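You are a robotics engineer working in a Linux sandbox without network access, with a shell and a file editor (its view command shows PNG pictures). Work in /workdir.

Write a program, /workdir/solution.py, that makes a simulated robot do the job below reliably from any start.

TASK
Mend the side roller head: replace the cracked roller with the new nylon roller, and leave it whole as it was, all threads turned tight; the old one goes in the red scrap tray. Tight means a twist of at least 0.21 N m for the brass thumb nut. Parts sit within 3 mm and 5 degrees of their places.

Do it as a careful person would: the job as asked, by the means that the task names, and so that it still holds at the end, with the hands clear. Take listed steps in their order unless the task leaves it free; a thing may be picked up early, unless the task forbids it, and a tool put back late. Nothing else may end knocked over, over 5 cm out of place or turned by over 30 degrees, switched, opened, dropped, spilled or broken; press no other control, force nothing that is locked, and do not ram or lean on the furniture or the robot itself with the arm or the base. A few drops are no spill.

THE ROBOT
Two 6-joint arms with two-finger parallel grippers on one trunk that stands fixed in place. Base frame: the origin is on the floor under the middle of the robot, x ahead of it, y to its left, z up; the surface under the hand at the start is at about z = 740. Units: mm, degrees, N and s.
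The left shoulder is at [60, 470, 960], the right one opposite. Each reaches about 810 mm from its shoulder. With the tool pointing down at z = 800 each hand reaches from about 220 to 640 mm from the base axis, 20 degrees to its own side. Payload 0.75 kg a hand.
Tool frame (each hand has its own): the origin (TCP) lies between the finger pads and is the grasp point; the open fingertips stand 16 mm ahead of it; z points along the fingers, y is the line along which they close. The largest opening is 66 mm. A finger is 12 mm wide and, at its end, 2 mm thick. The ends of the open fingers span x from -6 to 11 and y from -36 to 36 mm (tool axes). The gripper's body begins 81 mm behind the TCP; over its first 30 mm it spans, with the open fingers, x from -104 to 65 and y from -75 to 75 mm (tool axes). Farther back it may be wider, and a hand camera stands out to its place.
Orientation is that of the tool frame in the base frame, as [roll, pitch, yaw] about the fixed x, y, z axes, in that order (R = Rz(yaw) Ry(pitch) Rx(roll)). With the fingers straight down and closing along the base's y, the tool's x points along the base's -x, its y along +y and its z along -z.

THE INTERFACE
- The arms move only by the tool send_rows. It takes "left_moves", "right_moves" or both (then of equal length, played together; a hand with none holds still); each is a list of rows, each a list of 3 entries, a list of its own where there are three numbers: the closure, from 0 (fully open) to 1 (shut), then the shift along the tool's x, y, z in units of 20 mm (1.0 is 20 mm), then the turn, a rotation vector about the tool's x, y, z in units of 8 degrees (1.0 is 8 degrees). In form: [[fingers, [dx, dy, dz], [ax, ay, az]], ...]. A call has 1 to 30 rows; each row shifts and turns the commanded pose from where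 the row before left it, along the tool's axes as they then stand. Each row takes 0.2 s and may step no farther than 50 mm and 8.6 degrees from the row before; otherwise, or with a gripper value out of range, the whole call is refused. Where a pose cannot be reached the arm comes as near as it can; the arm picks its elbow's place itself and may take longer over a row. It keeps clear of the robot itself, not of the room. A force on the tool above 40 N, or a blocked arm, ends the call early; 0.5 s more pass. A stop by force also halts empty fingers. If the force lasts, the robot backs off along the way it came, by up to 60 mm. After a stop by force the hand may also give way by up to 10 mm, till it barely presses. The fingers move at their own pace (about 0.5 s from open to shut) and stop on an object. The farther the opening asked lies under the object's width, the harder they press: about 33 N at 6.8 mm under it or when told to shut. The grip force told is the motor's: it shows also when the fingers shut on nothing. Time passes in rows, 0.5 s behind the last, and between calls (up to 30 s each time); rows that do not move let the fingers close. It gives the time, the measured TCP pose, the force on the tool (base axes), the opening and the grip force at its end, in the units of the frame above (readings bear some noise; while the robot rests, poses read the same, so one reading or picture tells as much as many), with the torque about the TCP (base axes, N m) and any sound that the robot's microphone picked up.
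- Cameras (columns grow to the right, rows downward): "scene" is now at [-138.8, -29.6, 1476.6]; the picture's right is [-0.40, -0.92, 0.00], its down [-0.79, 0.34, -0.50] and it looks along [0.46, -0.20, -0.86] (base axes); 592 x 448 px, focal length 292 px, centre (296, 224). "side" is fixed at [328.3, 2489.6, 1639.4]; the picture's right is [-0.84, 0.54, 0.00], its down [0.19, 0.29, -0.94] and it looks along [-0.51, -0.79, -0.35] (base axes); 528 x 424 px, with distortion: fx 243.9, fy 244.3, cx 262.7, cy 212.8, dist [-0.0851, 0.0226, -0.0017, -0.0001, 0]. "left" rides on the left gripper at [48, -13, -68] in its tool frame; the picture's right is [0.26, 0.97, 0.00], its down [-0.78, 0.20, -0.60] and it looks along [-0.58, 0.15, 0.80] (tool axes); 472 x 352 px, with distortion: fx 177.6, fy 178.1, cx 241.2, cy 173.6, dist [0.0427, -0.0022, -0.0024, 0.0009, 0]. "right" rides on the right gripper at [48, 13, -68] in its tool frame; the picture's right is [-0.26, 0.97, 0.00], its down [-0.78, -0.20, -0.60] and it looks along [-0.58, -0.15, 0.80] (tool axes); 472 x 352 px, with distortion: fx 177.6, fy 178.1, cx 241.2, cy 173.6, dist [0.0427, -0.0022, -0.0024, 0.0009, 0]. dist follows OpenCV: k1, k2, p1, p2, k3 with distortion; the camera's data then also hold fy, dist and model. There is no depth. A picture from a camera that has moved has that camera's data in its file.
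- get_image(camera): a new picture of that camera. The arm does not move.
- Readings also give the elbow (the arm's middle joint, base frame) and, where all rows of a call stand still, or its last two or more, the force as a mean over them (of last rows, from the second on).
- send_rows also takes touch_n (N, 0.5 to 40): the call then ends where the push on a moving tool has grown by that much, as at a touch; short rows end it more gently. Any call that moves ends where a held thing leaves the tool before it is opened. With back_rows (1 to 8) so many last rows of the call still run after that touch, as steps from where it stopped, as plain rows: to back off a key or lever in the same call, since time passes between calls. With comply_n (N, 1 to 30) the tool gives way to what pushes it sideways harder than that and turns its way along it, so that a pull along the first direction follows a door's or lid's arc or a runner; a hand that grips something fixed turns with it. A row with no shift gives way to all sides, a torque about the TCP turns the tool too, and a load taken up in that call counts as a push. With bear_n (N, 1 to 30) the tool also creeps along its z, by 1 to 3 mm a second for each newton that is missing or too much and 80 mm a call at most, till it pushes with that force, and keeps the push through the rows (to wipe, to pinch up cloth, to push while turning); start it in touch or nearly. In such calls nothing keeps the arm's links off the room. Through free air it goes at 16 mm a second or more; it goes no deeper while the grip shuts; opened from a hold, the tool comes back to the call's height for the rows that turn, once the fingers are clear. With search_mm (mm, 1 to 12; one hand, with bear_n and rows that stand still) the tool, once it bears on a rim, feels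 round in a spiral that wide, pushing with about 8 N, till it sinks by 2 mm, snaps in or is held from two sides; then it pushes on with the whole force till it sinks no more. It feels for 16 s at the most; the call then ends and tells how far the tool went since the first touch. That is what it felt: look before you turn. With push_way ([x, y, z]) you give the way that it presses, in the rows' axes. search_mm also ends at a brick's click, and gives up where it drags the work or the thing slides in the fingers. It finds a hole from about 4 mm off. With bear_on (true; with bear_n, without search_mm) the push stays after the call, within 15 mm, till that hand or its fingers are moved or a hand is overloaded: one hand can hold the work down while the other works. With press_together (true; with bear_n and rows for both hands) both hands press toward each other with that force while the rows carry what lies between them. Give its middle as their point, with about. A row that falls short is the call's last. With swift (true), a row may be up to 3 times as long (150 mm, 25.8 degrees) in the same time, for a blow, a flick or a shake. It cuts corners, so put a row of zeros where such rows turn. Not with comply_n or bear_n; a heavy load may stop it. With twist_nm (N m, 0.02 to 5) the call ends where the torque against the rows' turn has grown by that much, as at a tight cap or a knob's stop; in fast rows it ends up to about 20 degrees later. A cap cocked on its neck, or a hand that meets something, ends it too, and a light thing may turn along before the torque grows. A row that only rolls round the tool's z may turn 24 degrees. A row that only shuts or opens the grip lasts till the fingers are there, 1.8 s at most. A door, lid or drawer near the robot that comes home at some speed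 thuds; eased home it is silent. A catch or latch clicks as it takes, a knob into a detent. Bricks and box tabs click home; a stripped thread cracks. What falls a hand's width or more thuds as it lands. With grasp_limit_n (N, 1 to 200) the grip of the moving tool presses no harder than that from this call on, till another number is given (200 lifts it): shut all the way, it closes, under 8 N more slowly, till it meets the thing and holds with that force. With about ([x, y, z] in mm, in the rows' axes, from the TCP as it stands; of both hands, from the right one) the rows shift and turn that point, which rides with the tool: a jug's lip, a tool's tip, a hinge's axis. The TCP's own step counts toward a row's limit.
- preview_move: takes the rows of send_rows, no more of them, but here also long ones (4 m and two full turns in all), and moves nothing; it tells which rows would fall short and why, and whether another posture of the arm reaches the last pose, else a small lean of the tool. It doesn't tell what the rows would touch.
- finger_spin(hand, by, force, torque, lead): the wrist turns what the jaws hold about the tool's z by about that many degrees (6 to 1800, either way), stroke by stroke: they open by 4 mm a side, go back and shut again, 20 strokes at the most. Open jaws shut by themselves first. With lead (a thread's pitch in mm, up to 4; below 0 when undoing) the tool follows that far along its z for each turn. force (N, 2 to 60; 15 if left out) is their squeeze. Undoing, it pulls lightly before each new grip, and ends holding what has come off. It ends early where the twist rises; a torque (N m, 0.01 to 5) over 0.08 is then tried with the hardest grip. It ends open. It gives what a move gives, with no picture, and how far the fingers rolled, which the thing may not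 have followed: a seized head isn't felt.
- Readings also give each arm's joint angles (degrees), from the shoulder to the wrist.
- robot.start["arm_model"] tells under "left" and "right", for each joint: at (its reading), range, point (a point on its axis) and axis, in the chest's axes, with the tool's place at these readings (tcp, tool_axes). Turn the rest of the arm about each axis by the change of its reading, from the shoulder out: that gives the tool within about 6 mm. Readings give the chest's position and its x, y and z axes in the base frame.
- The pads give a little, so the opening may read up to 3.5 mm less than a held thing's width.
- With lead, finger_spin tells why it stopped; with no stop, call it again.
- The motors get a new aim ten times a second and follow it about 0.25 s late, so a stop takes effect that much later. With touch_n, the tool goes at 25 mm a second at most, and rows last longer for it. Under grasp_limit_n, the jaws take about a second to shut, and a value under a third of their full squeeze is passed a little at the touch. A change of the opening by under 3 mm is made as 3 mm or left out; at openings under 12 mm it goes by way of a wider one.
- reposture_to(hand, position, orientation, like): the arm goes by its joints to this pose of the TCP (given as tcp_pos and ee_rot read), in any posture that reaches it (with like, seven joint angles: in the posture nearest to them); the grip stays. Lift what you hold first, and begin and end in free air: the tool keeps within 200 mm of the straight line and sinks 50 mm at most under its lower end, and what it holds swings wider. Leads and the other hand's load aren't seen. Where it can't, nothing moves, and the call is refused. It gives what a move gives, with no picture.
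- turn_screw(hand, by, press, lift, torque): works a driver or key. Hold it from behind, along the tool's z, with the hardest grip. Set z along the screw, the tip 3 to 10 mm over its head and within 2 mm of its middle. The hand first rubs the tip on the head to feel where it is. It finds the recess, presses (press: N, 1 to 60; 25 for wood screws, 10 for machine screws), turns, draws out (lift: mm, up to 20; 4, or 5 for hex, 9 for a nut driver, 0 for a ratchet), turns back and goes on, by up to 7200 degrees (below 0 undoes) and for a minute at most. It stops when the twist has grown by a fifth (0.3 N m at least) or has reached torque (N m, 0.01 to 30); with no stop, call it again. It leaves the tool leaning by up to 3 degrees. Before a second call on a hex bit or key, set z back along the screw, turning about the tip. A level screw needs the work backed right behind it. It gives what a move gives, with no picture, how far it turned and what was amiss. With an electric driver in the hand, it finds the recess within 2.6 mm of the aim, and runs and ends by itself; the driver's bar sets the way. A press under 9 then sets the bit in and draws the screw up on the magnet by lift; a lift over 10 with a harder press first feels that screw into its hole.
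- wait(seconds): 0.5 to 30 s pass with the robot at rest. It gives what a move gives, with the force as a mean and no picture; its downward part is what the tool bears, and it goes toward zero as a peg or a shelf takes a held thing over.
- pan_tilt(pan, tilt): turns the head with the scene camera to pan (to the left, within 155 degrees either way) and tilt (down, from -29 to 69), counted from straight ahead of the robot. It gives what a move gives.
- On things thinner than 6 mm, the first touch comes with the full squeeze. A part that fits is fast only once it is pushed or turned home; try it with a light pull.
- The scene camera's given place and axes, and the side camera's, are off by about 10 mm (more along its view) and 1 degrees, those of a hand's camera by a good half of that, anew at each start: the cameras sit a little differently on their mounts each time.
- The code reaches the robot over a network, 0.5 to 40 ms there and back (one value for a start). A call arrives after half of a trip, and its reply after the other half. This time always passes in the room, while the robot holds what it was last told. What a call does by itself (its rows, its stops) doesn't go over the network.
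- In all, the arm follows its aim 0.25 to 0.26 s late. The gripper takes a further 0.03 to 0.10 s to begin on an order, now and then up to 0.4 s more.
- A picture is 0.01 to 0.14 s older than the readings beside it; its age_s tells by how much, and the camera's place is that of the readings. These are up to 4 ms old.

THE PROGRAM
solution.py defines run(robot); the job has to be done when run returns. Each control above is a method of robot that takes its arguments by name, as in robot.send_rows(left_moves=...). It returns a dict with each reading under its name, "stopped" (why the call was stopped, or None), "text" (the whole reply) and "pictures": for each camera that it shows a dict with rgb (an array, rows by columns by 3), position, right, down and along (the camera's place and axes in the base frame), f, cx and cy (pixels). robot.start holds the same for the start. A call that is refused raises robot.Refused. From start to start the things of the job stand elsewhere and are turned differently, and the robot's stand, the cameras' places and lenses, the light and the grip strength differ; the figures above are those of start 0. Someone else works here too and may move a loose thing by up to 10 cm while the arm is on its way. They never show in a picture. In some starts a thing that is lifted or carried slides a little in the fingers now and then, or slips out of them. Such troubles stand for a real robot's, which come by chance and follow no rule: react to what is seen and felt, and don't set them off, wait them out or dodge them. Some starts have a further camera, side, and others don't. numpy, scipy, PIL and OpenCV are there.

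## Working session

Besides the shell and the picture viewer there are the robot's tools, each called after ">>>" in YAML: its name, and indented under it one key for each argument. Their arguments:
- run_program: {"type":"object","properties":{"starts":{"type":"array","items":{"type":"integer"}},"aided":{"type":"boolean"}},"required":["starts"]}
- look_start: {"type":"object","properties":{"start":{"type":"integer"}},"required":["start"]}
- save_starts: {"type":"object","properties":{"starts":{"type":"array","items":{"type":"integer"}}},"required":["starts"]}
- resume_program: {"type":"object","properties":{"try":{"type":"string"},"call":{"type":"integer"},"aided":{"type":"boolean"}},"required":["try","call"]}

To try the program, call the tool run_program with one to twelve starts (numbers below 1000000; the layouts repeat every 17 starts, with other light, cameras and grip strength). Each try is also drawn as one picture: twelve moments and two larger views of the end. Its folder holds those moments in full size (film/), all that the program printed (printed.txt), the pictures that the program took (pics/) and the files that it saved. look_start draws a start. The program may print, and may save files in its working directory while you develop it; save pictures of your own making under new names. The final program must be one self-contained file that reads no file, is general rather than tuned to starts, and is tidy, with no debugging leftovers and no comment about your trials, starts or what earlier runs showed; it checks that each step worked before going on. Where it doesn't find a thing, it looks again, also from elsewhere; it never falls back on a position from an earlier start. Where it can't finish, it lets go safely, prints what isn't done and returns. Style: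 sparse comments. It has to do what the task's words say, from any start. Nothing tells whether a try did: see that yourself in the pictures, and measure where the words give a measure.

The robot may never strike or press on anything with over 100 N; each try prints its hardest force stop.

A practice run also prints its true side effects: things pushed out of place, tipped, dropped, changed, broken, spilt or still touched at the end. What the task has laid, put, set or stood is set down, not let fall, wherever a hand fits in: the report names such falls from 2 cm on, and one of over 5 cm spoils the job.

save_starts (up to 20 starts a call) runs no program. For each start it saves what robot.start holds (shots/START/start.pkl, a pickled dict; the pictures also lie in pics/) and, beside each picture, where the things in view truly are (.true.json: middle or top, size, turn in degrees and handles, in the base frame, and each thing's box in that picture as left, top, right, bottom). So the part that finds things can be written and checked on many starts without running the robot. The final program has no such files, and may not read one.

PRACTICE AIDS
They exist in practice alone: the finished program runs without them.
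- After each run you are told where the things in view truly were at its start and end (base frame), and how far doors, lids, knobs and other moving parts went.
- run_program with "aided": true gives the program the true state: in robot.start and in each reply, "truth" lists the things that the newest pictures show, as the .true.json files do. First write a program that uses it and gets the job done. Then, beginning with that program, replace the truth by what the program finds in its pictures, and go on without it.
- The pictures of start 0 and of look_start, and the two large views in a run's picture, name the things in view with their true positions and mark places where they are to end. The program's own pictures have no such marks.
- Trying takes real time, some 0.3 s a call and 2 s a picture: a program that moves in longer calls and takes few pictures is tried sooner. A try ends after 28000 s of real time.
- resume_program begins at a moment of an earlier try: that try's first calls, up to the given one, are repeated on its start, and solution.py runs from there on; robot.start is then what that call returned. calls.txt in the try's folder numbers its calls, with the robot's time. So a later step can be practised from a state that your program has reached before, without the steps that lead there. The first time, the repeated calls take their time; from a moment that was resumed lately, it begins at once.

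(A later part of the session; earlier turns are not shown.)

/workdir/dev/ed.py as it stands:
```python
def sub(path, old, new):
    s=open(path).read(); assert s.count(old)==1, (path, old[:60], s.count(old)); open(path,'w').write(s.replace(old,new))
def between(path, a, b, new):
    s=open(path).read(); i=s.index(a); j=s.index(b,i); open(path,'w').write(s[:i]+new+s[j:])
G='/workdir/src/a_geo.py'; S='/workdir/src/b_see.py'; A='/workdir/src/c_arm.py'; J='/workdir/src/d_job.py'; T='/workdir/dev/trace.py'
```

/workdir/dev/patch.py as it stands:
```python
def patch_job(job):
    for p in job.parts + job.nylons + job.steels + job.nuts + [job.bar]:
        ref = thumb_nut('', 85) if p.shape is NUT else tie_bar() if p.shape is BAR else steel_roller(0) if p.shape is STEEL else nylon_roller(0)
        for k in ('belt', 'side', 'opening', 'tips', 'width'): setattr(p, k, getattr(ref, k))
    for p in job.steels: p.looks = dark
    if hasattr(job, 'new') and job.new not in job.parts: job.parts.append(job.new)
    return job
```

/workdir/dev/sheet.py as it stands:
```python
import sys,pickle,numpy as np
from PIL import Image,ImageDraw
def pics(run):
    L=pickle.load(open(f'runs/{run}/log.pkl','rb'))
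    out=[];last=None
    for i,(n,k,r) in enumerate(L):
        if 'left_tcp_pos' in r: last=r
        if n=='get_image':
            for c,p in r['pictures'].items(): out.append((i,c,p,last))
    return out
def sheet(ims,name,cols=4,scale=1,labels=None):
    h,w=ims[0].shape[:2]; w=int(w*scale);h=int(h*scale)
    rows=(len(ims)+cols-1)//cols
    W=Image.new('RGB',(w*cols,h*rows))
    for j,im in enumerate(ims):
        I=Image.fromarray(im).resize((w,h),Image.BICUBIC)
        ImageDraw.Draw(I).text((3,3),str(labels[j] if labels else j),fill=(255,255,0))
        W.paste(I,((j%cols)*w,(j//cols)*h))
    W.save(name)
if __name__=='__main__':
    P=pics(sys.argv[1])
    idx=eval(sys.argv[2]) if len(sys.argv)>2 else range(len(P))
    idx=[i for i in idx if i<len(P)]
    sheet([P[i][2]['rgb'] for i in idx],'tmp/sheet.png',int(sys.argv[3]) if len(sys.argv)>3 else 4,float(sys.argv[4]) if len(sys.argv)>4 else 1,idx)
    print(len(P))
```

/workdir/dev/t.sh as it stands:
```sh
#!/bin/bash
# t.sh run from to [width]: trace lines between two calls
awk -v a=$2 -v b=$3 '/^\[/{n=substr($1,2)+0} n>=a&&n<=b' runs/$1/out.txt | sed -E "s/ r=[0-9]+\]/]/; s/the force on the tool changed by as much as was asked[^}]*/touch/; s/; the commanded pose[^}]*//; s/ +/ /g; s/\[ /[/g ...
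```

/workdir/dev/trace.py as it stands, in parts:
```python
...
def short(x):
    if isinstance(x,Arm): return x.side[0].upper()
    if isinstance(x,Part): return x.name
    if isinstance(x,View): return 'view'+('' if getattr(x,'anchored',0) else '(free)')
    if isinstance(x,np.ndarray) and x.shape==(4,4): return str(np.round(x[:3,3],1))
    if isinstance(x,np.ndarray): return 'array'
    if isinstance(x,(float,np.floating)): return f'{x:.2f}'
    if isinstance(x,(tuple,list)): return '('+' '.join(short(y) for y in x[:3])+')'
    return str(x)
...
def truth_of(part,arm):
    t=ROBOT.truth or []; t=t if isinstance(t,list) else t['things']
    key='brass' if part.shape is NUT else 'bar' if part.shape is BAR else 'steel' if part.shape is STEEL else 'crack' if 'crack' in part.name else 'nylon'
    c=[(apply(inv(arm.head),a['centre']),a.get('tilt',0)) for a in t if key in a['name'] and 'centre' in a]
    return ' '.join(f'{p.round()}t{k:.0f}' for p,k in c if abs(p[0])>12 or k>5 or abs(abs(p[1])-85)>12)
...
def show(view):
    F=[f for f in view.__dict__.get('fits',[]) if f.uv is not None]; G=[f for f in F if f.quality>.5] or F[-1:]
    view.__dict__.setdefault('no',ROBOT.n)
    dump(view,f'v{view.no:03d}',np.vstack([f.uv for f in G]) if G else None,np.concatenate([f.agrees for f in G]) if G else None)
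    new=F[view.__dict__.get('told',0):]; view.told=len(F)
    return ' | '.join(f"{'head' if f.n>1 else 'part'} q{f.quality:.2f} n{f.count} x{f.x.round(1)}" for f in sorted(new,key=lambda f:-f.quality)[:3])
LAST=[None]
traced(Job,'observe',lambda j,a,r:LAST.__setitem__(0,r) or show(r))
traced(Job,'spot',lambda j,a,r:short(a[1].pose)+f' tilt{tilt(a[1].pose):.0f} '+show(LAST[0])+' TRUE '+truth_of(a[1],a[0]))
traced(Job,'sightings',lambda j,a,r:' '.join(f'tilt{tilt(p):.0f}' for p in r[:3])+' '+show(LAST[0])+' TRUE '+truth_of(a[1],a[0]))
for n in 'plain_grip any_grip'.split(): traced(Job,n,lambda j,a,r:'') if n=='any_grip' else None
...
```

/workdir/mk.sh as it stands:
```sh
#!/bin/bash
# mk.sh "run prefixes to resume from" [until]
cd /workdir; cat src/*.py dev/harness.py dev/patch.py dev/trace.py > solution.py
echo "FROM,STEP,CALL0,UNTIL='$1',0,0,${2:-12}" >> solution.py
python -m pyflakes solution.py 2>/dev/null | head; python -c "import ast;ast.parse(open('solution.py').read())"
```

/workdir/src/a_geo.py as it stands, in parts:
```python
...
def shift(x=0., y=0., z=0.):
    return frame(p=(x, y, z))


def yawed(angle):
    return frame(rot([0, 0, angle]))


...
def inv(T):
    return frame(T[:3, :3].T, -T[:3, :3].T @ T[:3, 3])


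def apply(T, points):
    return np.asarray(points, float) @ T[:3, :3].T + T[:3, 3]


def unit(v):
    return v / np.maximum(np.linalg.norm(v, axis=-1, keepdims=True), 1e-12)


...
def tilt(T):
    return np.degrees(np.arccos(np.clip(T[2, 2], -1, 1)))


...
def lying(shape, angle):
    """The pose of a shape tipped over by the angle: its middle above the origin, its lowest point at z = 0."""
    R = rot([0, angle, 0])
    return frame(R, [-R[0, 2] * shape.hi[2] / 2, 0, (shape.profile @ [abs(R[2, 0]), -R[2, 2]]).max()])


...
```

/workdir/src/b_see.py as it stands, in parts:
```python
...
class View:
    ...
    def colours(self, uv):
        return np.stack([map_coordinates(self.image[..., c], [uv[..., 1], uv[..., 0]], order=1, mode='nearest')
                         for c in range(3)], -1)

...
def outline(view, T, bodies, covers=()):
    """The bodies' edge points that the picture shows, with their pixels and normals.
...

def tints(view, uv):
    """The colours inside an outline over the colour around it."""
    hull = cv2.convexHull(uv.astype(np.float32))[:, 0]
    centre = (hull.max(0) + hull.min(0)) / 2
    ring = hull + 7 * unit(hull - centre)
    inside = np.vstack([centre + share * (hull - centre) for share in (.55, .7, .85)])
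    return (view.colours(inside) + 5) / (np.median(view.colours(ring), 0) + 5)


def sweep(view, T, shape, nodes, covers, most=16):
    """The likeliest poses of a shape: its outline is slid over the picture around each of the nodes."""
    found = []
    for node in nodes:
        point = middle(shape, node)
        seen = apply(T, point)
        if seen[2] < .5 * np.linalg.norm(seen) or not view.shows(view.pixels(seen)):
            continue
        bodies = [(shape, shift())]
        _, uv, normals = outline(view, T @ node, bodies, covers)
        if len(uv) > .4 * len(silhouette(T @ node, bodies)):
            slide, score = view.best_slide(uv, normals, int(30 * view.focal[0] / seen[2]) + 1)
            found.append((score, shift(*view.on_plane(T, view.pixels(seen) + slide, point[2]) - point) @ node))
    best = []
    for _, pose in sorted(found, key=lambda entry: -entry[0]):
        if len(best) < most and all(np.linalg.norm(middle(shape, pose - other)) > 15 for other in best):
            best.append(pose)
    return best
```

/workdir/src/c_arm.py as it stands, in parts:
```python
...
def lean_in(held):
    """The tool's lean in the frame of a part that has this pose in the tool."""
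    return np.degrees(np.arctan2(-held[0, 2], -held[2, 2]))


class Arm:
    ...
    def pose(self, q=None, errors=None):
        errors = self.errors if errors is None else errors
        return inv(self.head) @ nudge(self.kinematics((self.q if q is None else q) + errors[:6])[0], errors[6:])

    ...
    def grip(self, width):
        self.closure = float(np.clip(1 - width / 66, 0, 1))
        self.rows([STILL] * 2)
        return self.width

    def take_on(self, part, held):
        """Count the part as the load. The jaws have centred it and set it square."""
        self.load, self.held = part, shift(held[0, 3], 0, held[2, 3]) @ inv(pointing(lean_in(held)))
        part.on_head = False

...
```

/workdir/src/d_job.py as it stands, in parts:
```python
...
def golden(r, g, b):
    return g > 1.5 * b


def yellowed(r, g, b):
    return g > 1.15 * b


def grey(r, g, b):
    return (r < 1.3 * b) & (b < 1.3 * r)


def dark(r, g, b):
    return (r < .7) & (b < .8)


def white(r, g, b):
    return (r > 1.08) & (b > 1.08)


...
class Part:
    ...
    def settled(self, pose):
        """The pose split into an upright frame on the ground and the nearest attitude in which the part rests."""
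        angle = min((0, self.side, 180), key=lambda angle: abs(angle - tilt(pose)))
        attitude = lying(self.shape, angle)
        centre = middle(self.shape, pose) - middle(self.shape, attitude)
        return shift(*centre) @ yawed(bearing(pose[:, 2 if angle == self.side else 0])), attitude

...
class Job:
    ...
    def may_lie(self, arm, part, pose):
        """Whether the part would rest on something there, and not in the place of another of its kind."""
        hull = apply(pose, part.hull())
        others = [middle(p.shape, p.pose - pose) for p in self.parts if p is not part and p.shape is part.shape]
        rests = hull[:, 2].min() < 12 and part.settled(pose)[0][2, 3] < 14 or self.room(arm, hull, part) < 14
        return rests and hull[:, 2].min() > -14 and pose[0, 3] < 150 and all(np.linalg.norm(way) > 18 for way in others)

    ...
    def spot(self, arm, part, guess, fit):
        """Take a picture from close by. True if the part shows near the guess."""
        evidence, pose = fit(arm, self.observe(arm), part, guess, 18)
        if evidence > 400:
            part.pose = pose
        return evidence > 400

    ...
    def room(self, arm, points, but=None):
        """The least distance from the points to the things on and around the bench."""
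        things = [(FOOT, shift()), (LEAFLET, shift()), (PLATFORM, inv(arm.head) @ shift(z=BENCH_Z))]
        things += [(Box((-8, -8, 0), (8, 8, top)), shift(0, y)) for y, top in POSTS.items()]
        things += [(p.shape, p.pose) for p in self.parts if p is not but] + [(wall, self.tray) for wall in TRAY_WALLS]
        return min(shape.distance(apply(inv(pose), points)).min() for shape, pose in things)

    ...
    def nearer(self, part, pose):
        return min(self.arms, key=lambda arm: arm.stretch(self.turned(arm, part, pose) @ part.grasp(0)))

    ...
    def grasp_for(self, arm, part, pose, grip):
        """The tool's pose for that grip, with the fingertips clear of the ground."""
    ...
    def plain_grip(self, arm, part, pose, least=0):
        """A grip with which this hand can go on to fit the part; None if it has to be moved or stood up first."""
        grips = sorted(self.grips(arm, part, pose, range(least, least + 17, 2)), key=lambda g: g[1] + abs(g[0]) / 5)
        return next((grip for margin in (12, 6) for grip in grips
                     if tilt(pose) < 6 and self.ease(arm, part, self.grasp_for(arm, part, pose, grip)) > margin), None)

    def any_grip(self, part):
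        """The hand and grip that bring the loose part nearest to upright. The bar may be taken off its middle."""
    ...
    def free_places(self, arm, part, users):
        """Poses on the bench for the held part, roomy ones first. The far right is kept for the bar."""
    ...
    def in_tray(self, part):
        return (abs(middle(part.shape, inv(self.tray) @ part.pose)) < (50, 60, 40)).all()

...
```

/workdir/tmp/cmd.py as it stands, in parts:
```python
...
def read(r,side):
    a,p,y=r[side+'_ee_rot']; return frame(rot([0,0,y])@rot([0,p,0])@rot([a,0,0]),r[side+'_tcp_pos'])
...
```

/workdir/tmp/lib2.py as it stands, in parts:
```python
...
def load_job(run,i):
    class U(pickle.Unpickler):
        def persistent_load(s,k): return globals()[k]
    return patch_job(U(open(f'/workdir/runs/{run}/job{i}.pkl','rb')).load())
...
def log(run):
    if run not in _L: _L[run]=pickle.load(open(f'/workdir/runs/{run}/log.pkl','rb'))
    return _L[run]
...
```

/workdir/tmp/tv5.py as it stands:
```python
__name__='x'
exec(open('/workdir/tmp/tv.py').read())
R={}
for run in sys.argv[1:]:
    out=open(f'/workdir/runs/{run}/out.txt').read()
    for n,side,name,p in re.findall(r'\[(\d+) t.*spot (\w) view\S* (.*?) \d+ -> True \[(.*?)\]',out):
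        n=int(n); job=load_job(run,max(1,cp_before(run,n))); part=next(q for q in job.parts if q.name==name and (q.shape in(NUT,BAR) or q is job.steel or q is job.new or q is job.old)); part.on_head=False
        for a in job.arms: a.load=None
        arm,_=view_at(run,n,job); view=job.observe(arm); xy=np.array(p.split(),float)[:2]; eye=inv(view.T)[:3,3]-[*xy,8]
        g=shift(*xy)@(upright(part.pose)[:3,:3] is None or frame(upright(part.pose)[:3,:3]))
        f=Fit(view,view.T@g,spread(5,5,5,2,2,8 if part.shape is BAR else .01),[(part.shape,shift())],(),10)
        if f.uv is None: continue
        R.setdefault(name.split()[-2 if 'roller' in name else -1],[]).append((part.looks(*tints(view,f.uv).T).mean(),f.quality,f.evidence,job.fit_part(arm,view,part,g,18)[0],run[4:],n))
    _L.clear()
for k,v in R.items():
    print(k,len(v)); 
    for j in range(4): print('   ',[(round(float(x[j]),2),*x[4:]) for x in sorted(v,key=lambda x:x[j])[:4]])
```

View /workdir/tmp/sheet.png

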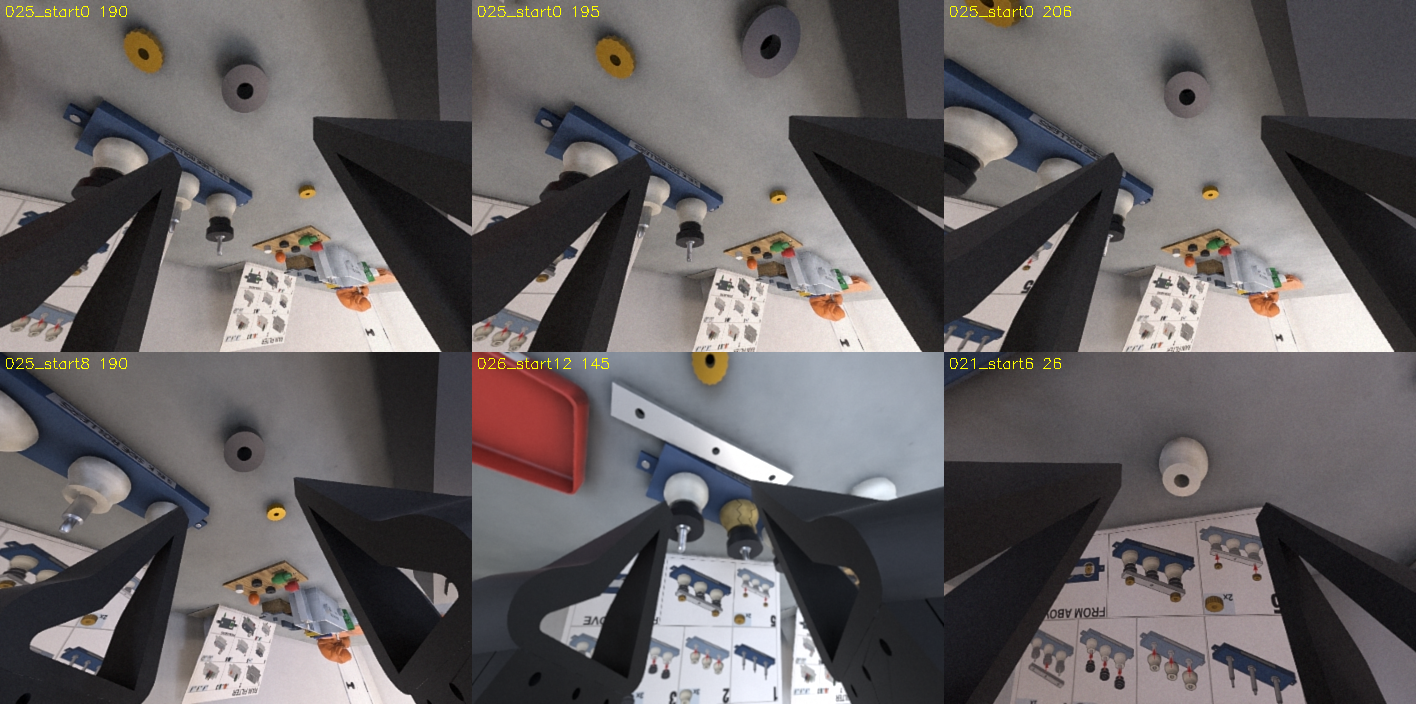

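```bash
cd /workdir && python - <<'EOF'
exec(open('/workdir/dev/ed.py').read())
between(S,"def tints(view, uv)","def sweep",'''def tints(view, uv):
    """The colours inside an outline, against the picture's cast and the brightness around the outline."""
    hull = cv2.convexHull(uv.astype(np.float32))[:, 0]
    centre = (hull.max(0) + hull.min(0)) / 2
    cast = np.median(view.image[~view.hidden], 0) + 5
    around = np.median(view.colours(hull + 7 * unit(hull - centre))) + 5
    inside = np.vstack([centre + share * (hull - centre) for share in (.55, .7, .85)])
    return (view.colours(inside) + 5) / (cast / cast.mean() * around)


''')
sub(J,"    return g > 1.5 * b\n","    return (g > 1.4 * b) & (r < 1.8 * g)\n")
sub(J,"    return g > 1.15 * b\n","    return (g > 1.15 * b) & (r < 1.6 * g)\n")
sub(J,"    return (r < .7) & (b < .8)\n","    return grey(r, g, b) & (g < 1.15)\n")
sub(J,"    return (r > 1.08) & (b > 1.08)\n","    return grey(r, g, b) & (g > 1.08)\n")
sub(J,"""        rests = hull[:, 2].min() < 12 and part.settled(pose)[0][2, 3] < 14 or self.room(arm, hull, part) < 14
        return rests and hull[:, 2].min() > -14 and pose[0, 3] < 150 and all(""","""        rests = part.settled(pose)[0][2, 3] < 14 or pose[0, 3] < 100 and self.room(arm, hull, part) < 14
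        return rests and hull[:, 2].min() > -14 and pose[0, 3] < 260 and all(""")
EOF
python tmp/tv5.py $(cd runs; ls -d 026* 025* 021*); python tmp/tv.py 026_start14:155,169 026_start5:224,226,230 028_start5:8,13 029_start3:14,23,25 | cut -c1-80
```

```text
nylon 104
    [(0.58, 'start15', 191), (0.59, 'start5', 182), (0.6, 'start5', 210), (0.63, 'start5', 213)]
    [(0.82, 'start10', 32), (0.84, 'start10', 32), (0.85, 'start5', 24), (0.85, 'start1', 24)]
    [(3175.73, 'start4', 31), (3387.77, 'start15', 188), (3594.77, 'start1', 24), (3835.03, 'start1', 24)]
    [(3175.73, 'start4', 31), (3387.77, 'start15', 188), (3594.77, 'start1', 24), (3835.03, 'start1', 24)]
steel 53
    [(0.46, 'start0', 198), (0.88, 'start11', 214), (1.0, 'start1', 279), (1.0, 'start1', 282)]
    [(0.68, 'start5', 256), (0.74, 'start0', 190), (0.75, 'start6', 283), (0.75, 'start8', 193)]
    [(1463.55, 'start6', 283), (1468.22, 'start6', 286), (1621.66, 'start0', 198), (1864.66, 'start5', 256)]
    [(1463.55, 'start6', 283), (1468.22, 'start6', 286), (1621.66, 'start0', 198), (1864.66, 'start5', 256)]
bar 57
    [(1.0, 'start1', 308), (1.0, 'start1', 313), (1.0, 'start1', 318), (1.0, 'start1', 323)]
    [(0.7, 'start20', 254), (0.71, 'start6', 319), (0.71, 'start2', 264), (0.72, 'start6', 309)]
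    [(7473.96, 'start3', 233), (7592.7, 'start6', 319), (7838.07, 'start6', 324), (8141.69, 'start6', 329)]
    [(7473.9, 'start3', 233), (7647.87, 'start6', 319), (7746.51, 'start6', 324), (8018.46, 'start6', 329)]
nut 88
    [(0.46, 'start18', 270), (0.58, 'start0', 262), (0.59, 'start11', 276), (0.64, 'start14', 172)]
    [(0.71, 'start3', 64), (0.72, 'start7', 108), (0.74, 'start7', 373), (0.76, 'start3', 257)]
    [(635.99, 'start3', 67), (876.63, 'start3', 333), (888.29, 'start9', 317), (890.91, 'start7', 108)]
    [(635.99, 'start3', 67), (876.63, 'start3', 333), (888.29, 'start9', 317), (890.91, 'start7', 108)]
026_start14 155 right thumb nut 16.2s eye [-213. -195.  335.] anch True true [(a
     [-184. -163.   10.] tilt 180 e1996
026_start14 169 right thumb nut 20.6s eye [-195. -173.  223.] anch True true [(a
     [-135.  -80.   11.] tilt 0 e4243
     [-133.  -86.   19.] tilt 90 e2092
026_start5 224 steel roller 20.3s eye [-238.  -55.  216.] anch True true []
     [-255.   -1.   12.] tilt 180 e1672
026_start5 226 steel roller 20.0s eye [-256.  -79.  327.] anch True true []
     [-255.   -3.   17.] tilt 180 e3195
     [-37. -85.  80.] tilt 180 e2508
     [ -11. -117.   35.] tilt 77 e661
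026_start5 230 steel roller 21.5s eye [-275. -179.  332.] anch True true []
     [-255.  -17.   19.] tilt 77 e0
     [  -8. -119.   36.] tilt 77 e1118
     [  -6. -206.   21.] tilt 77 e529
028_start5 8 steel roller 20.2s eye [-299.  -64.  346.] anch True true []
     [-255.   -3.   17.] tilt 180 e3026
     [ -8. -96.  42.] tilt 77 e0
     [-29. 117.  17.] tilt 77 e0
     [ -46. -268.   26.] tilt 77 e1082
028_start5 13 steel roller 14.5s eye [-309.  167.  344.] anch True true []
     [-258.    3.   14.] tilt 0 e1441
     [  8. 117.  19.] tilt 77 e976
029_start3 14 tie bar 2.5s eye [-97. -93. 440.] anch False true [(array([ -6.,  
     [ -1.   2. 110.] tilt 6 e11057
     [-28. -16.   7.] tilt 0 e1000
029_start3 23 tie bar 2.2s eye [-113.  133.  362.] anch False true [(array([-14.
     [ -4.   1. 113.] tilt 9 e8637
     [ -3.   5. 112.] tilt 0 e8555
029_start3 25 tie bar 3.8s eye [-142.   54.  305.] anch False true [(array([-14.
     [ -4.   1. 112.] tilt 8 e10071
     [ -2.  -0. 110.] tilt 9 e10065
     [ -8. -83. 125.] tilt 8 e5810
```

```bash
cd /workdir && sed -i 's/evidence > 400/evidence > 200/g' src/d_job.py && cat > tmp/tp.py <<'EOF'
exec(open('/workdir/tmp/lib2.py').read())
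def chain(job,part,user,verbose=False):
    """simulate make_handy without the robot; gives number of regrasps or the failure"""
    for k in range(5):
        if job.plain_grip(user,part,part.pose): return k
        try: arm,grip=job.any_grip(part)
        except Failed: return f'nogrip{k}'
        if grip[2]: return 'pull'
        g=job.grasp_for(arm,part,part.pose,grip); arm.take_on(part,inv(g)@part.pose)
        place=next(job.free_places(arm,part,[user]),None); held=arm.held; arm.load=None
        if verbose: print('   ',arm.side,grip,'lean in',round(lean_in(held)),'->',None if place is None else (place[:3,3].round(),round(tilt(place))))
        if place is None: return f'noplace{k}'
        ground,att=part.settled(place); part.pose=shift(z=-ground[2,3])@ground@att
    return 'loop'
if __name__=='__main__':
  rng=np.random.default_rng(1)
  for run in ('025_start0','026_start1','021_start2','026_start5','026_start7'):
    for cp,name in ((3,'nut0'),(7,'new'),(8,'steel'),(10,'nut0'),(11,'nut1')):
        try: job=load_job(run,cp)
        except FileNotFoundError: continue
        part=job.nuts[int(name[3])] if 'nut' in name else getattr(job,name); part.on_head=False; user=job.nearer(part,part.seat); res={}
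        t=time.time()
        for i in range(9):
            while True:
                xy=rng.uniform((-230,-250),(60,280)); att=(0,180,part.side)[i%3]
                part.pose=shift(*xy)@yawed(rng.uniform(0,360))@lying(part.shape,att)
                if job.room(user,apply(part.pose,part.hull()),part)>1 and not job.in_tray(part): break
            p0=part.pose; r=chain(job,part,user); res.setdefault(att,[]).append(r if isinstance(r,int) else f'{r}@{xy.round()}')
        print(run[4:],cp,name,f'{(time.time()-t)/9:.1f}s',res,flush=True)
EOF
timeout 570 python tmp/tp.py
```

```text
start0 3 nut0 4.4s {0: [1, 0, 0], 180: [3, 2, 2], 90: [2, 2, 2]}
start0 7 new 2.1s {0: [0, 0, 0], 180: [2, 2, 2], 107: [2, 1, 2]}
start0 8 steel 1.3s {0: [1, 0, 0], 180: [2, 3, 2], 77: [2, 'nogrip0@[-209. -113.]', 2]}
start0 10 nut0 1.2s {0: [0, 1, 0], 180: [2, 2, 2], 90: [2, 2, 2]}
start0 11 nut1 0.7s {0: [0, 0, 0], 180: [2, 'nogrip0@[  60. -111.]', 2], 90: [2, 2, 2]}
start1 3 nut0 1.5s {0: [0, 0, 0], 180: [2, 2, 2], 90: ['nogrip0@[-220. -151.]', 'nogrip0@[-217. -157.]', 1]}
start1 7 new 2.5s {0: [0, 0, 0], 180: ['noplace0@[-146. -198.]', 'noplace0@[-167.  -30.]', 2], 107: [1, 2, 2]}
start1 8 steel 1.9s {0: [0, 1, 0], 180: [2, 2, 3], 77: ['nogrip0@[-211. -222.]', 1, 1]}
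start1 10 nut0 0.8s {0: [0, 0, 0], 180: [2, 2, 2], 90: [2, 2, 2]}
start1 11 nut1 1.0s {0: [0, 0, 0], 180: [2, 2, 2], 90: [1, 2, 1]}
start2 3 nut0 1.0s {0: [0, 0, 0], 180: [2, 2, 2], 90: [1, 1, 2]}
start2 7 new 2.8s {0: [1, 1, 0], 180: [2, 2, 2], 107: [1, 1, 'nogrip0@[ 40. 213.]']}
start2 8 steel 1.2s {0: [0, 0, 0], 180: [2, 2, 2], 77: [1, 'nogrip0@[-190.  -25.]', 1]}
start2 10 nut0 0.8s {0: [1, 0, 0], 180: [2, 2, 2], 90: [1, 2, 1]}
start2 11 nut1 0.3s {0: [0, 0, 0], 180: [2, 2, 2], 90: [2, 2, 2]}
start5 3 nut0 2.6s {0: [0, 0, 0], 180: [2, 2, 3], 90: [2, 2, 2]}
start5 7 new 2.0s {0: [1, 0, 0], 180: [2, 2, 2], 107: [2, 1, 2]}
start5 8 steel 0.6s {0: [1, 0, 0], 180: [2, 2, 2], 77: [1, 1, 1]}
start7 3 nut0 2.2s {0: [0, 1, 1], 180: [2, 2, 2], 90: [1, 2, 2]}
start7 7 new 1.8s {0: [0, 1, 0], 180: [2, 2, 2], 107: [2, 2, 2]}
start7 8 steel 0.7s {0: [0, 0, 0], 180: [2, 2, 2], 77: [2, 2, 1]}
start7 10 nut0 0.4s {0: [0, 0, 0], 180: [2, 2, 2], 90: [1, 1, 2]}
start7 11 nut1 1.0s {0: [1, 0, 1], 180: [2, 2, 2], 90: [2, 1, 1]}
```

```bash
cd /workdir && ./mk.sh "026" 4
```

```text
(no output)
```

>>> resume_program:
  try: "026_start14"
  call: 148
  aided: true

```text
start 14: the program ran to its end; ended at 412 s after 42 calls; force stops 0; side effects: none; picture: runs/030_start14/film.png
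truly, at the start (base frame, mm): nylon roller middle [450.0, 15.0, 784.0], turned -90.0 degrees; steel roller middle [450.0, 15.0, 818.0], turned -90.0 degrees; nylon roller middle [333.0, 153.0, 760.0], turned -20.0 degrees; steel roller middle [450.0, -70.0, 818.0], turned -90.0 degrees; nylon roller middle [450.0, -155.0, 784.0], turned -90.0 degrees; steel roller middle [450.0, -155.0, 818.0], turned -90.0 degrees; tie bar middle [450.0, -70.0, 839.0], turned -90.0 degrees; brass thumb nut middle [450.0, 15.0, 853.0], turned -90.0 degrees; brass thumb nut middle [450.0, -155.0, 853.0], turned -90.0 degrees; cracked roller middle [450.0, -70.0, 784.0], turned -90.0 degrees; former scrap top [465.0, -345.0, 744.0], turned -90.0 degrees; red scrap tray middle [465.0, -345.0, 755.0], turned -90.0 degrees; roller leaflet middle [724.0, -206.0, 873.0], turned -105.0 degrees; hose spigot middle [433.0, 336.0, 765.0], turned -90.0 degrees; black thumb nut middle [510.0, 336.0, 756.0], turned 90.0 degrees
truly, at the end (base frame, mm): nylon roller middle [450.0, 15.0, 784.0], turned -90.0 degrees; steel roller middle [450.0, 15.0, 818.0], turned -90.0 degrees; nylon roller middle [281.0, 92.0, 760.0], turned -31.0 degrees; steel roller middle [450.0, -70.0, 818.0], turned -90.0 degrees; nylon roller middle [450.0, -155.0, 784.0], turned -90.0 degrees; steel roller middle [450.0, -155.0, 818.0], turned -90.0 degrees; tie bar middle [450.0, -70.0, 839.0], turned -90.0 degrees; brass thumb nut middle [331.0, -146.0, 748.0], turned -37.0 degrees; cracked roller middle [450.0, -70.0, 784.0], turned -90.0 degrees; former scrap top [465.0, -345.0, 744.0], turned -90.0 degrees; red scrap tray middle [465.0, -345.0, 755.0], turned -90.0 degrees; hose spigot middle [433.0, 336.0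, 765.0], turned -90.0 degrees; drain plug middle [443.0, 408.0, 765.0], turned -90.0 degrees; black thumb nut middle [510.0, 336.0, 756.0], turned 90.0 degrees; roller leaflet middle [724.0, -206.0, 873.0], turned -105.0 degrees; float ball middle [573.0, 408.0, 769.0], turned 90.0 degrees
```

```bash
cd /workdir; dev/t.sh 030_start14 0 999 210 | grep -v checkpoint | head -120
```

```text
[0 t=333] resuming at a slip 026_start14 3 148 right thumb nut tcp[-122.2 -119.5 138.2] w18.2 load[-122. -119.7 118.2] tilt[-1. -0.5] F[0.4, -0.1, 0.6] tw-0.01
[0 t=333] ===== take off the right thumb nut
[0 t=333] FAILED TRY: resumed
[4 t=338] free_hand -> None
[6 t=341] observe R -> view head q0.79 n1276 x[2.9 -2.5 -0.3 -0.2 -0.1 -0.1]
[6 t=341] spot R right thumb nut [-122. -119.7 0.] <bound method Job.fit_any_way of <<run_path>.Job object at 0x7f14b454b4d0>> -> False [-122. -119.7 0.] tilt0 part q0.00 n97 x[-1.9 -0.2 0.3 0. -0. -0.] | part 
[8 t=345] observe R -> view head q0.79 n1299 x[0.3 -0.1 0.5 0. -0.1 0.]
[8 t=345] sightings R right thumb nut -> ([-184.1 -162. -3.]) tilt0 part q0.99 n96 x[-1.3 2.3 -3. 0.5 -0.7 -0.] | part q0.99 n96 x[-1.3 2.3 -3. 0.5 -0.7 -0.] | part q0.87 n113 x[1.3 -2.5 -0.5 -0.3 0.4 0.] TRUE 
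[10 t=362] observe R -> view head q0.81 n1315 x[0.9 -1.2 -0.9 -0.2 -0. -0.]
[10 t=362] spot R right thumb nut [-184.1 -162. -3.] <bound method Job.fit_any_way of <<run_path>.Job object at 0x7f14b454b4d0>> -> True [-185.1 -162. 17.8] tilt180 part q0.80 n112 x[1.1 -0. 4.8 -0.2 -0.5 0.] |
[10 t=362] any_grip right thumb nut -> (R (25 -39 0)) 
[13 t=367] observe R -> view(free) 
[13 t=367] spot R right thumb nut [-185.1 -162. 17.8] <bound method Job.fit_part of <<run_path>.Job object at 0x7f14b454b4d0>> -> True [-184.9 -162.6 18.5] tilt180 part q0.81 n107 x[0.1 -0.7 0.8 -0.6 0.1 0.] TR
[16 t=371] clasp R right thumb nut -> True tcp[-181.5 -154.6 18.5] w29.0 load[-183.8 -162.9 18.5] tilt[-46.7 -173.7] F[-1.7, -2.8, 6.1] tw0.04
[18 t=372] observe R -> view(free) part q0.67 n84 x[0. -0.2 -0.3 -0.4 0.1 0.]
[18 t=372] pick_up R right thumb nut (25 -39 0) -> True tcp[-181.6 -154.4 44.1] w29.0 load[-184. -162.7 44.4] tilt[47.1 173.4] F[1.9, 3.3, -2.9] tw0.01
[20 t=376] observe R -> view head q0.69 n293 x[1.5 1.7 1. 0.4 -0.1 -0.] | part q0.64 n84 x[0.2 -0. -0.5 -0.3 -0.7 0.]
[22 t=380] NOTE {'stopped in row 5 (right hand)': "touch} 
[22 t=380] lower R [-123.5 -87.8 16.3] 4 -> 2.72 tcp[-122.8 -85. 27.4] w29.0 load[-122.8 -86.6 19.] tilt[22.8 -131.4] F[0.4, 1.2, 0.7] tw-0.05
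[23 t=381] let_go R [-122.8 -86.6 19.] -> None tcp[-122.7 -85.3 27.1] w49.0 F[0.4, -0.3, -0.6] tw0.02
[24 t=382] set_down R [-123.5 -87.8 16.3] -> True tcp[-121.3 -86.2 69.2] w49.0 F[1.8, 1.3, -3.5] tw-0.02
[26 t=386] observe R -> view head q0.81 n930 x[0.8 -1.2 -0.4 -0.1 -0.1 -0.1]
[26 t=386] spot R right thumb nut [-122.8 -86.6 19.] <bound method Job.fit_any_way of <<run_path>.Job object at 0x7f14b454b4d0>> -> True [-119.1 -85.8 18.8] tilt90 part q0.86 n106 x[0.1 -3.6 0.7 0.1 0.2 0.9] | 
[26 t=386] any_grip right thumb nut -> (R (51.71 -39 0)) 
[29 t=392] observe R -> view head q0.70 n240 x[-0.1 -1.1 -0.6 -0.1 -0.2 -0.1]
[29 t=392] spot R right thumb nut [-119.1 -85.8 18.8] <bound method Job.fit_part of <<run_path>.Job object at 0x7f14b454b4d0>> -> True [-118.8 -84.7 17.4] tilt90 part q0.60 n111 x[0.7 -0.6 -1.4 0. 1. -0.9] TRUE
[32 t=396] clasp R right thumb nut -> True tcp[-121.2 -67.1 24.1] w28.3 load[-118. -84.6 17.4] tilt[-80.7 55.4] F[-2.1, -4.2, 1.5] tw-0.02
[34 t=397] observe R -> view part q0.86 n74 x[0.3 -0.2 0.2 0.1 -0.2 0.] | head q0.75 n173 x[0.3 -0.1 0.3 -0. -0.1 0.]
[34 t=397] pick_up R right thumb nut (51.71 -39 0) -> True tcp[-122. -66.4 48.] w28.3 load[-119.1 -83.7 41.6] tilt[6. -120.3] F[2.5, 4.2, -2.3] tw-0.02
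[36 t=402] observe R -> view part q0.86 n74 x[0.1 0.1 0. 0.3 -0. 0.] | head q0.72 n278 x[0.4 0.8 -0. 0.1 0. -0.]
[38 t=405] NOTE {'stopped in row 6 (right hand)': "touch} 
[38 t=405] lower R [-124.8 -80.8 0.8] 4 -> 2.64 tcp[-121.4 -83.3 21.5] w28.3 load[-122.5 -78.9 3.4] tilt[-5.6 -0.9] F[1.2, 2.7, 2.1] tw-0.02
[39 t=406] let_go R [-122.5 -78.9 3.4] -> None tcp[-123.1 -84.4 20.7] w49.0 F[0.4, -0.9, 1.4] tw-0.01
[40 t=408] set_down R [-124.8 -80.8 0.8] -> True tcp[-122.5 -85.5 63.4] w49.3 F[1.8, 1.2, -2.8] tw0.04
[42 t=412] observe R -> view head q0.81 n921 x[-0.1 0.1 0.7 0. -0.1 0.1]
[42 t=412] spot R right thumb nut [-122.5 -78.9 3.4] <bound method Job.fit_any_way of <<run_path>.Job object at 0x7f14b454b4d0>> -> True [-120.8 -76.1 2.2] tilt0 part q0.93 n97 x[-1.6 2.2 -1.2 -0.1 0.1 0.] | pa
[42 t=412] make_handy R right thumb nut -> (0 10 0) tcp[-130.7 -89.2 99.] w49.3 F[-0.2, -0.6, 0.6] tw-0.01
```

```bash
cd /workdir && python - <<'EOF'
exec(open('/workdir/dev/ed.py').read())
sub(T,"    if isinstance(x,Part): return x.name\n","    if isinstance(x,Part): return x.name\n    if callable(x): return x.__name__\n")
sub(T,"""f' tilt{tilt(a[1].pose):.0f} '+show(LAST[0])+' TRUE '+truth_of(a[1],a[0]))""","""f' tilt{tilt(a[1].pose):.0f} TRUE '+truth_of(a[1],a[0])+' '+show(LAST[0]))""")
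sub(T,"""+' '+show(LAST[0])+' TRUE '+truth_of(a[1],a[0]))""","""+' TRUE '+truth_of(a[1],a[0])+' '+show(LAST[0]))""")
exec(open('/workdir/tmp/lib2.py').read())
print([(t['name'],t['centre'],t['tilt']) for t in log('030_start14')[-1][2]['truth'] if 'brass' in t['name']])
EOF
./mk.sh "026"
```

```text
[('brass thumb nut', [331.0, -146.0, 748.0], 0)]
```

>>> resume_program:
  try: "026_start5"
  call: 219
  aided: true

```text
start 5: the program ran to its end; ended at 476 s after 86 calls; force stops 0; side effects: none; picture: runs/031_start5/film.png
truly, at the start (base frame, mm): nylon roller middle [450.0, -85.0, 784.0], turned -90.0 degrees; steel roller middle [450.0, -85.0, 818.0], turned -90.0 degrees; nylon roller middle [338.0, 68.0, 760.0], turned -166.0 degrees; steel roller middle [450.0, -170.0, 818.0], turned -90.0 degrees; nylon roller middle [450.0, -255.0, 784.0], turned -90.0 degrees; steel roller middle [450.0, -255.0, 818.0], turned -90.0 degrees; tie bar middle [450.0, -170.0, 839.0], turned -90.0 degrees; brass thumb nut middle [450.0, -85.0, 853.0], turned -90.0 degrees; brass thumb nut middle [450.0, -255.0, 853.0], turned -90.0 degrees; cracked roller middle [450.0, -170.0, 784.0], turned -90.0 degrees; former scrap top [465.0, -445.0, 744.0], turned -90.0 degrees; red scrap tray middle [465.0, -445.0, 755.0], turned -90.0 degrees; hose spigot middle [433.0, 236.0, 765.0], turned -90.0 degrees; drain plug middle [443.0, 308.0, 765.0], turned -90.0 degrees
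truly, at the end (base frame, mm): nylon roller middle [450.0, -85.0, 784.0], turned -90.0 degrees; steel roller middle [450.0, -85.0, 818.0], turned -90.0 degrees; nylon roller middle [450.0, -170.0, 784.0], turned 169.0 degrees; steel roller middle [450.0, -170.0, 818.0], turned -175.0 degrees; nylon roller middle [450.0, -255.0, 784.0], turned -90.0 degrees; steel roller middle [450.0, -255.0, 818.0], turned -90.0 degrees; tie bar middle [342.0, -468.0, 746.0], turned -90.0 degrees; cracked roller middle [465.0, -445.0, 764.0], turned -132.0 degrees; former scrap top [465.0, -445.0, 744.0], turned -90.0 degrees; drain plug middle [443.0, 308.0, 765.0], turned -90.0 degrees; hose spigot middle [433.0, 236.0, 765.0], turned -90.0 degrees; red scrap tray middle [465.0, -445.0, 755.0], turned -90.0 degrees; roller leaflet middle [733.0, -205.0, 873.0], turned -104.0 degrees; black thumb nut middle [510.0, 308.0, 756.0], turned 90.0 degrees; black thumb nut middle [510.0, 236.0, 756.0], turned 90.0 degrees; float ball middle [573.0, 308.0, 769.0], turned 90.0 degrees
lution.py", line 646, in follow
    before, q = q, self.joints(pose, q)
                   ~~~~~~~~~~~^^^^^^^^^
  File "solution.py", line 540, in joints
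    raise Failed(f'the {self.side} arm does not reach {pose[:3, 3].round()}')
<run_path>.Failed: the right arm does not reach [ -80. -165.  183.]
```

>>> resume_program:
  try: "026_start3"
  call: 150
  aided: true

```text
start 3: the program ran to its end; ended at 843 s after 360 calls; force stops 0; side effects: none; picture: runs/032_start3/film.png
truly, at the start (base frame, mm): nylon roller middle [450.0, 15.0, 784.0], turned -90.0 degrees; steel roller middle [450.0, 15.0, 818.0], turned -90.0 degrees; nylon roller middle [286.0, 33.0, 760.0], turned 145.0 degrees; steel roller middle [450.0, -70.0, 818.0], turned -90.0 degrees; nylon roller middle [450.0, -155.0, 784.0], turned -90.0 degrees; steel roller middle [450.0, -155.0, 818.0], turned -90.0 degrees; tie bar middle [450.0, -70.0, 839.0], turned -90.0 degrees; brass thumb nut middle [450.0, 15.0, 853.0], turned -90.0 degrees; brass thumb nut middle [450.0, -155.0, 853.0], turned -90.0 degrees; cracked roller middle [450.0, -70.0, 784.0], turned -90.0 degrees; former scrap top [465.0, -345.0, 744.0], turned -90.0 degrees; red scrap tray middle [465.0, -345.0, 755.0], turned -90.0 degrees; hose spigot middle [433.0, 336.0, 765.0], turned -90.0 degrees; black thumb nut middle [510.0, 336.0, 756.0], turned 90.0 degrees; drain plug middle [443.0, 408.0, 765.0], turned -90.0 degrees
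truly, at the end (base frame, mm): nylon roller middle [450.0, 15.0, 784.0], turned -90.0 degrees; steel roller middle [450.0, 15.0, 818.0], turned -90.0 degrees; nylon roller middle [450.0, -70.0, 784.0], turned 139.0 degrees; steel roller middle [450.0, -70.0, 818.0], turned -62.0 degrees; nylon roller middle [450.0, -155.0, 784.0], turned -90.0 degrees; steel roller middle [450.0, -155.0, 818.0], turned -90.0 degrees; tie bar middle [450.0, -70.0, 839.0], turned -90.0 degrees; brass thumb nut middle [450.0, 15.0, 853.0], turned 29.0 degrees; brass thumb nut middle [450.0, -155.0, 853.0], turned -150.0 degrees; cracked roller middle [468.0, -345.0, 764.0], turned -119.0 degrees; former scrap top [465.0, -345.0, 744.0], turned -90.0 degrees; red scrap tray middle [465.0, -345.0, 755.0], turned -90.0 degrees; float ball middle [573.0, 408.0, 769.0], turned 90.0 degrees
```

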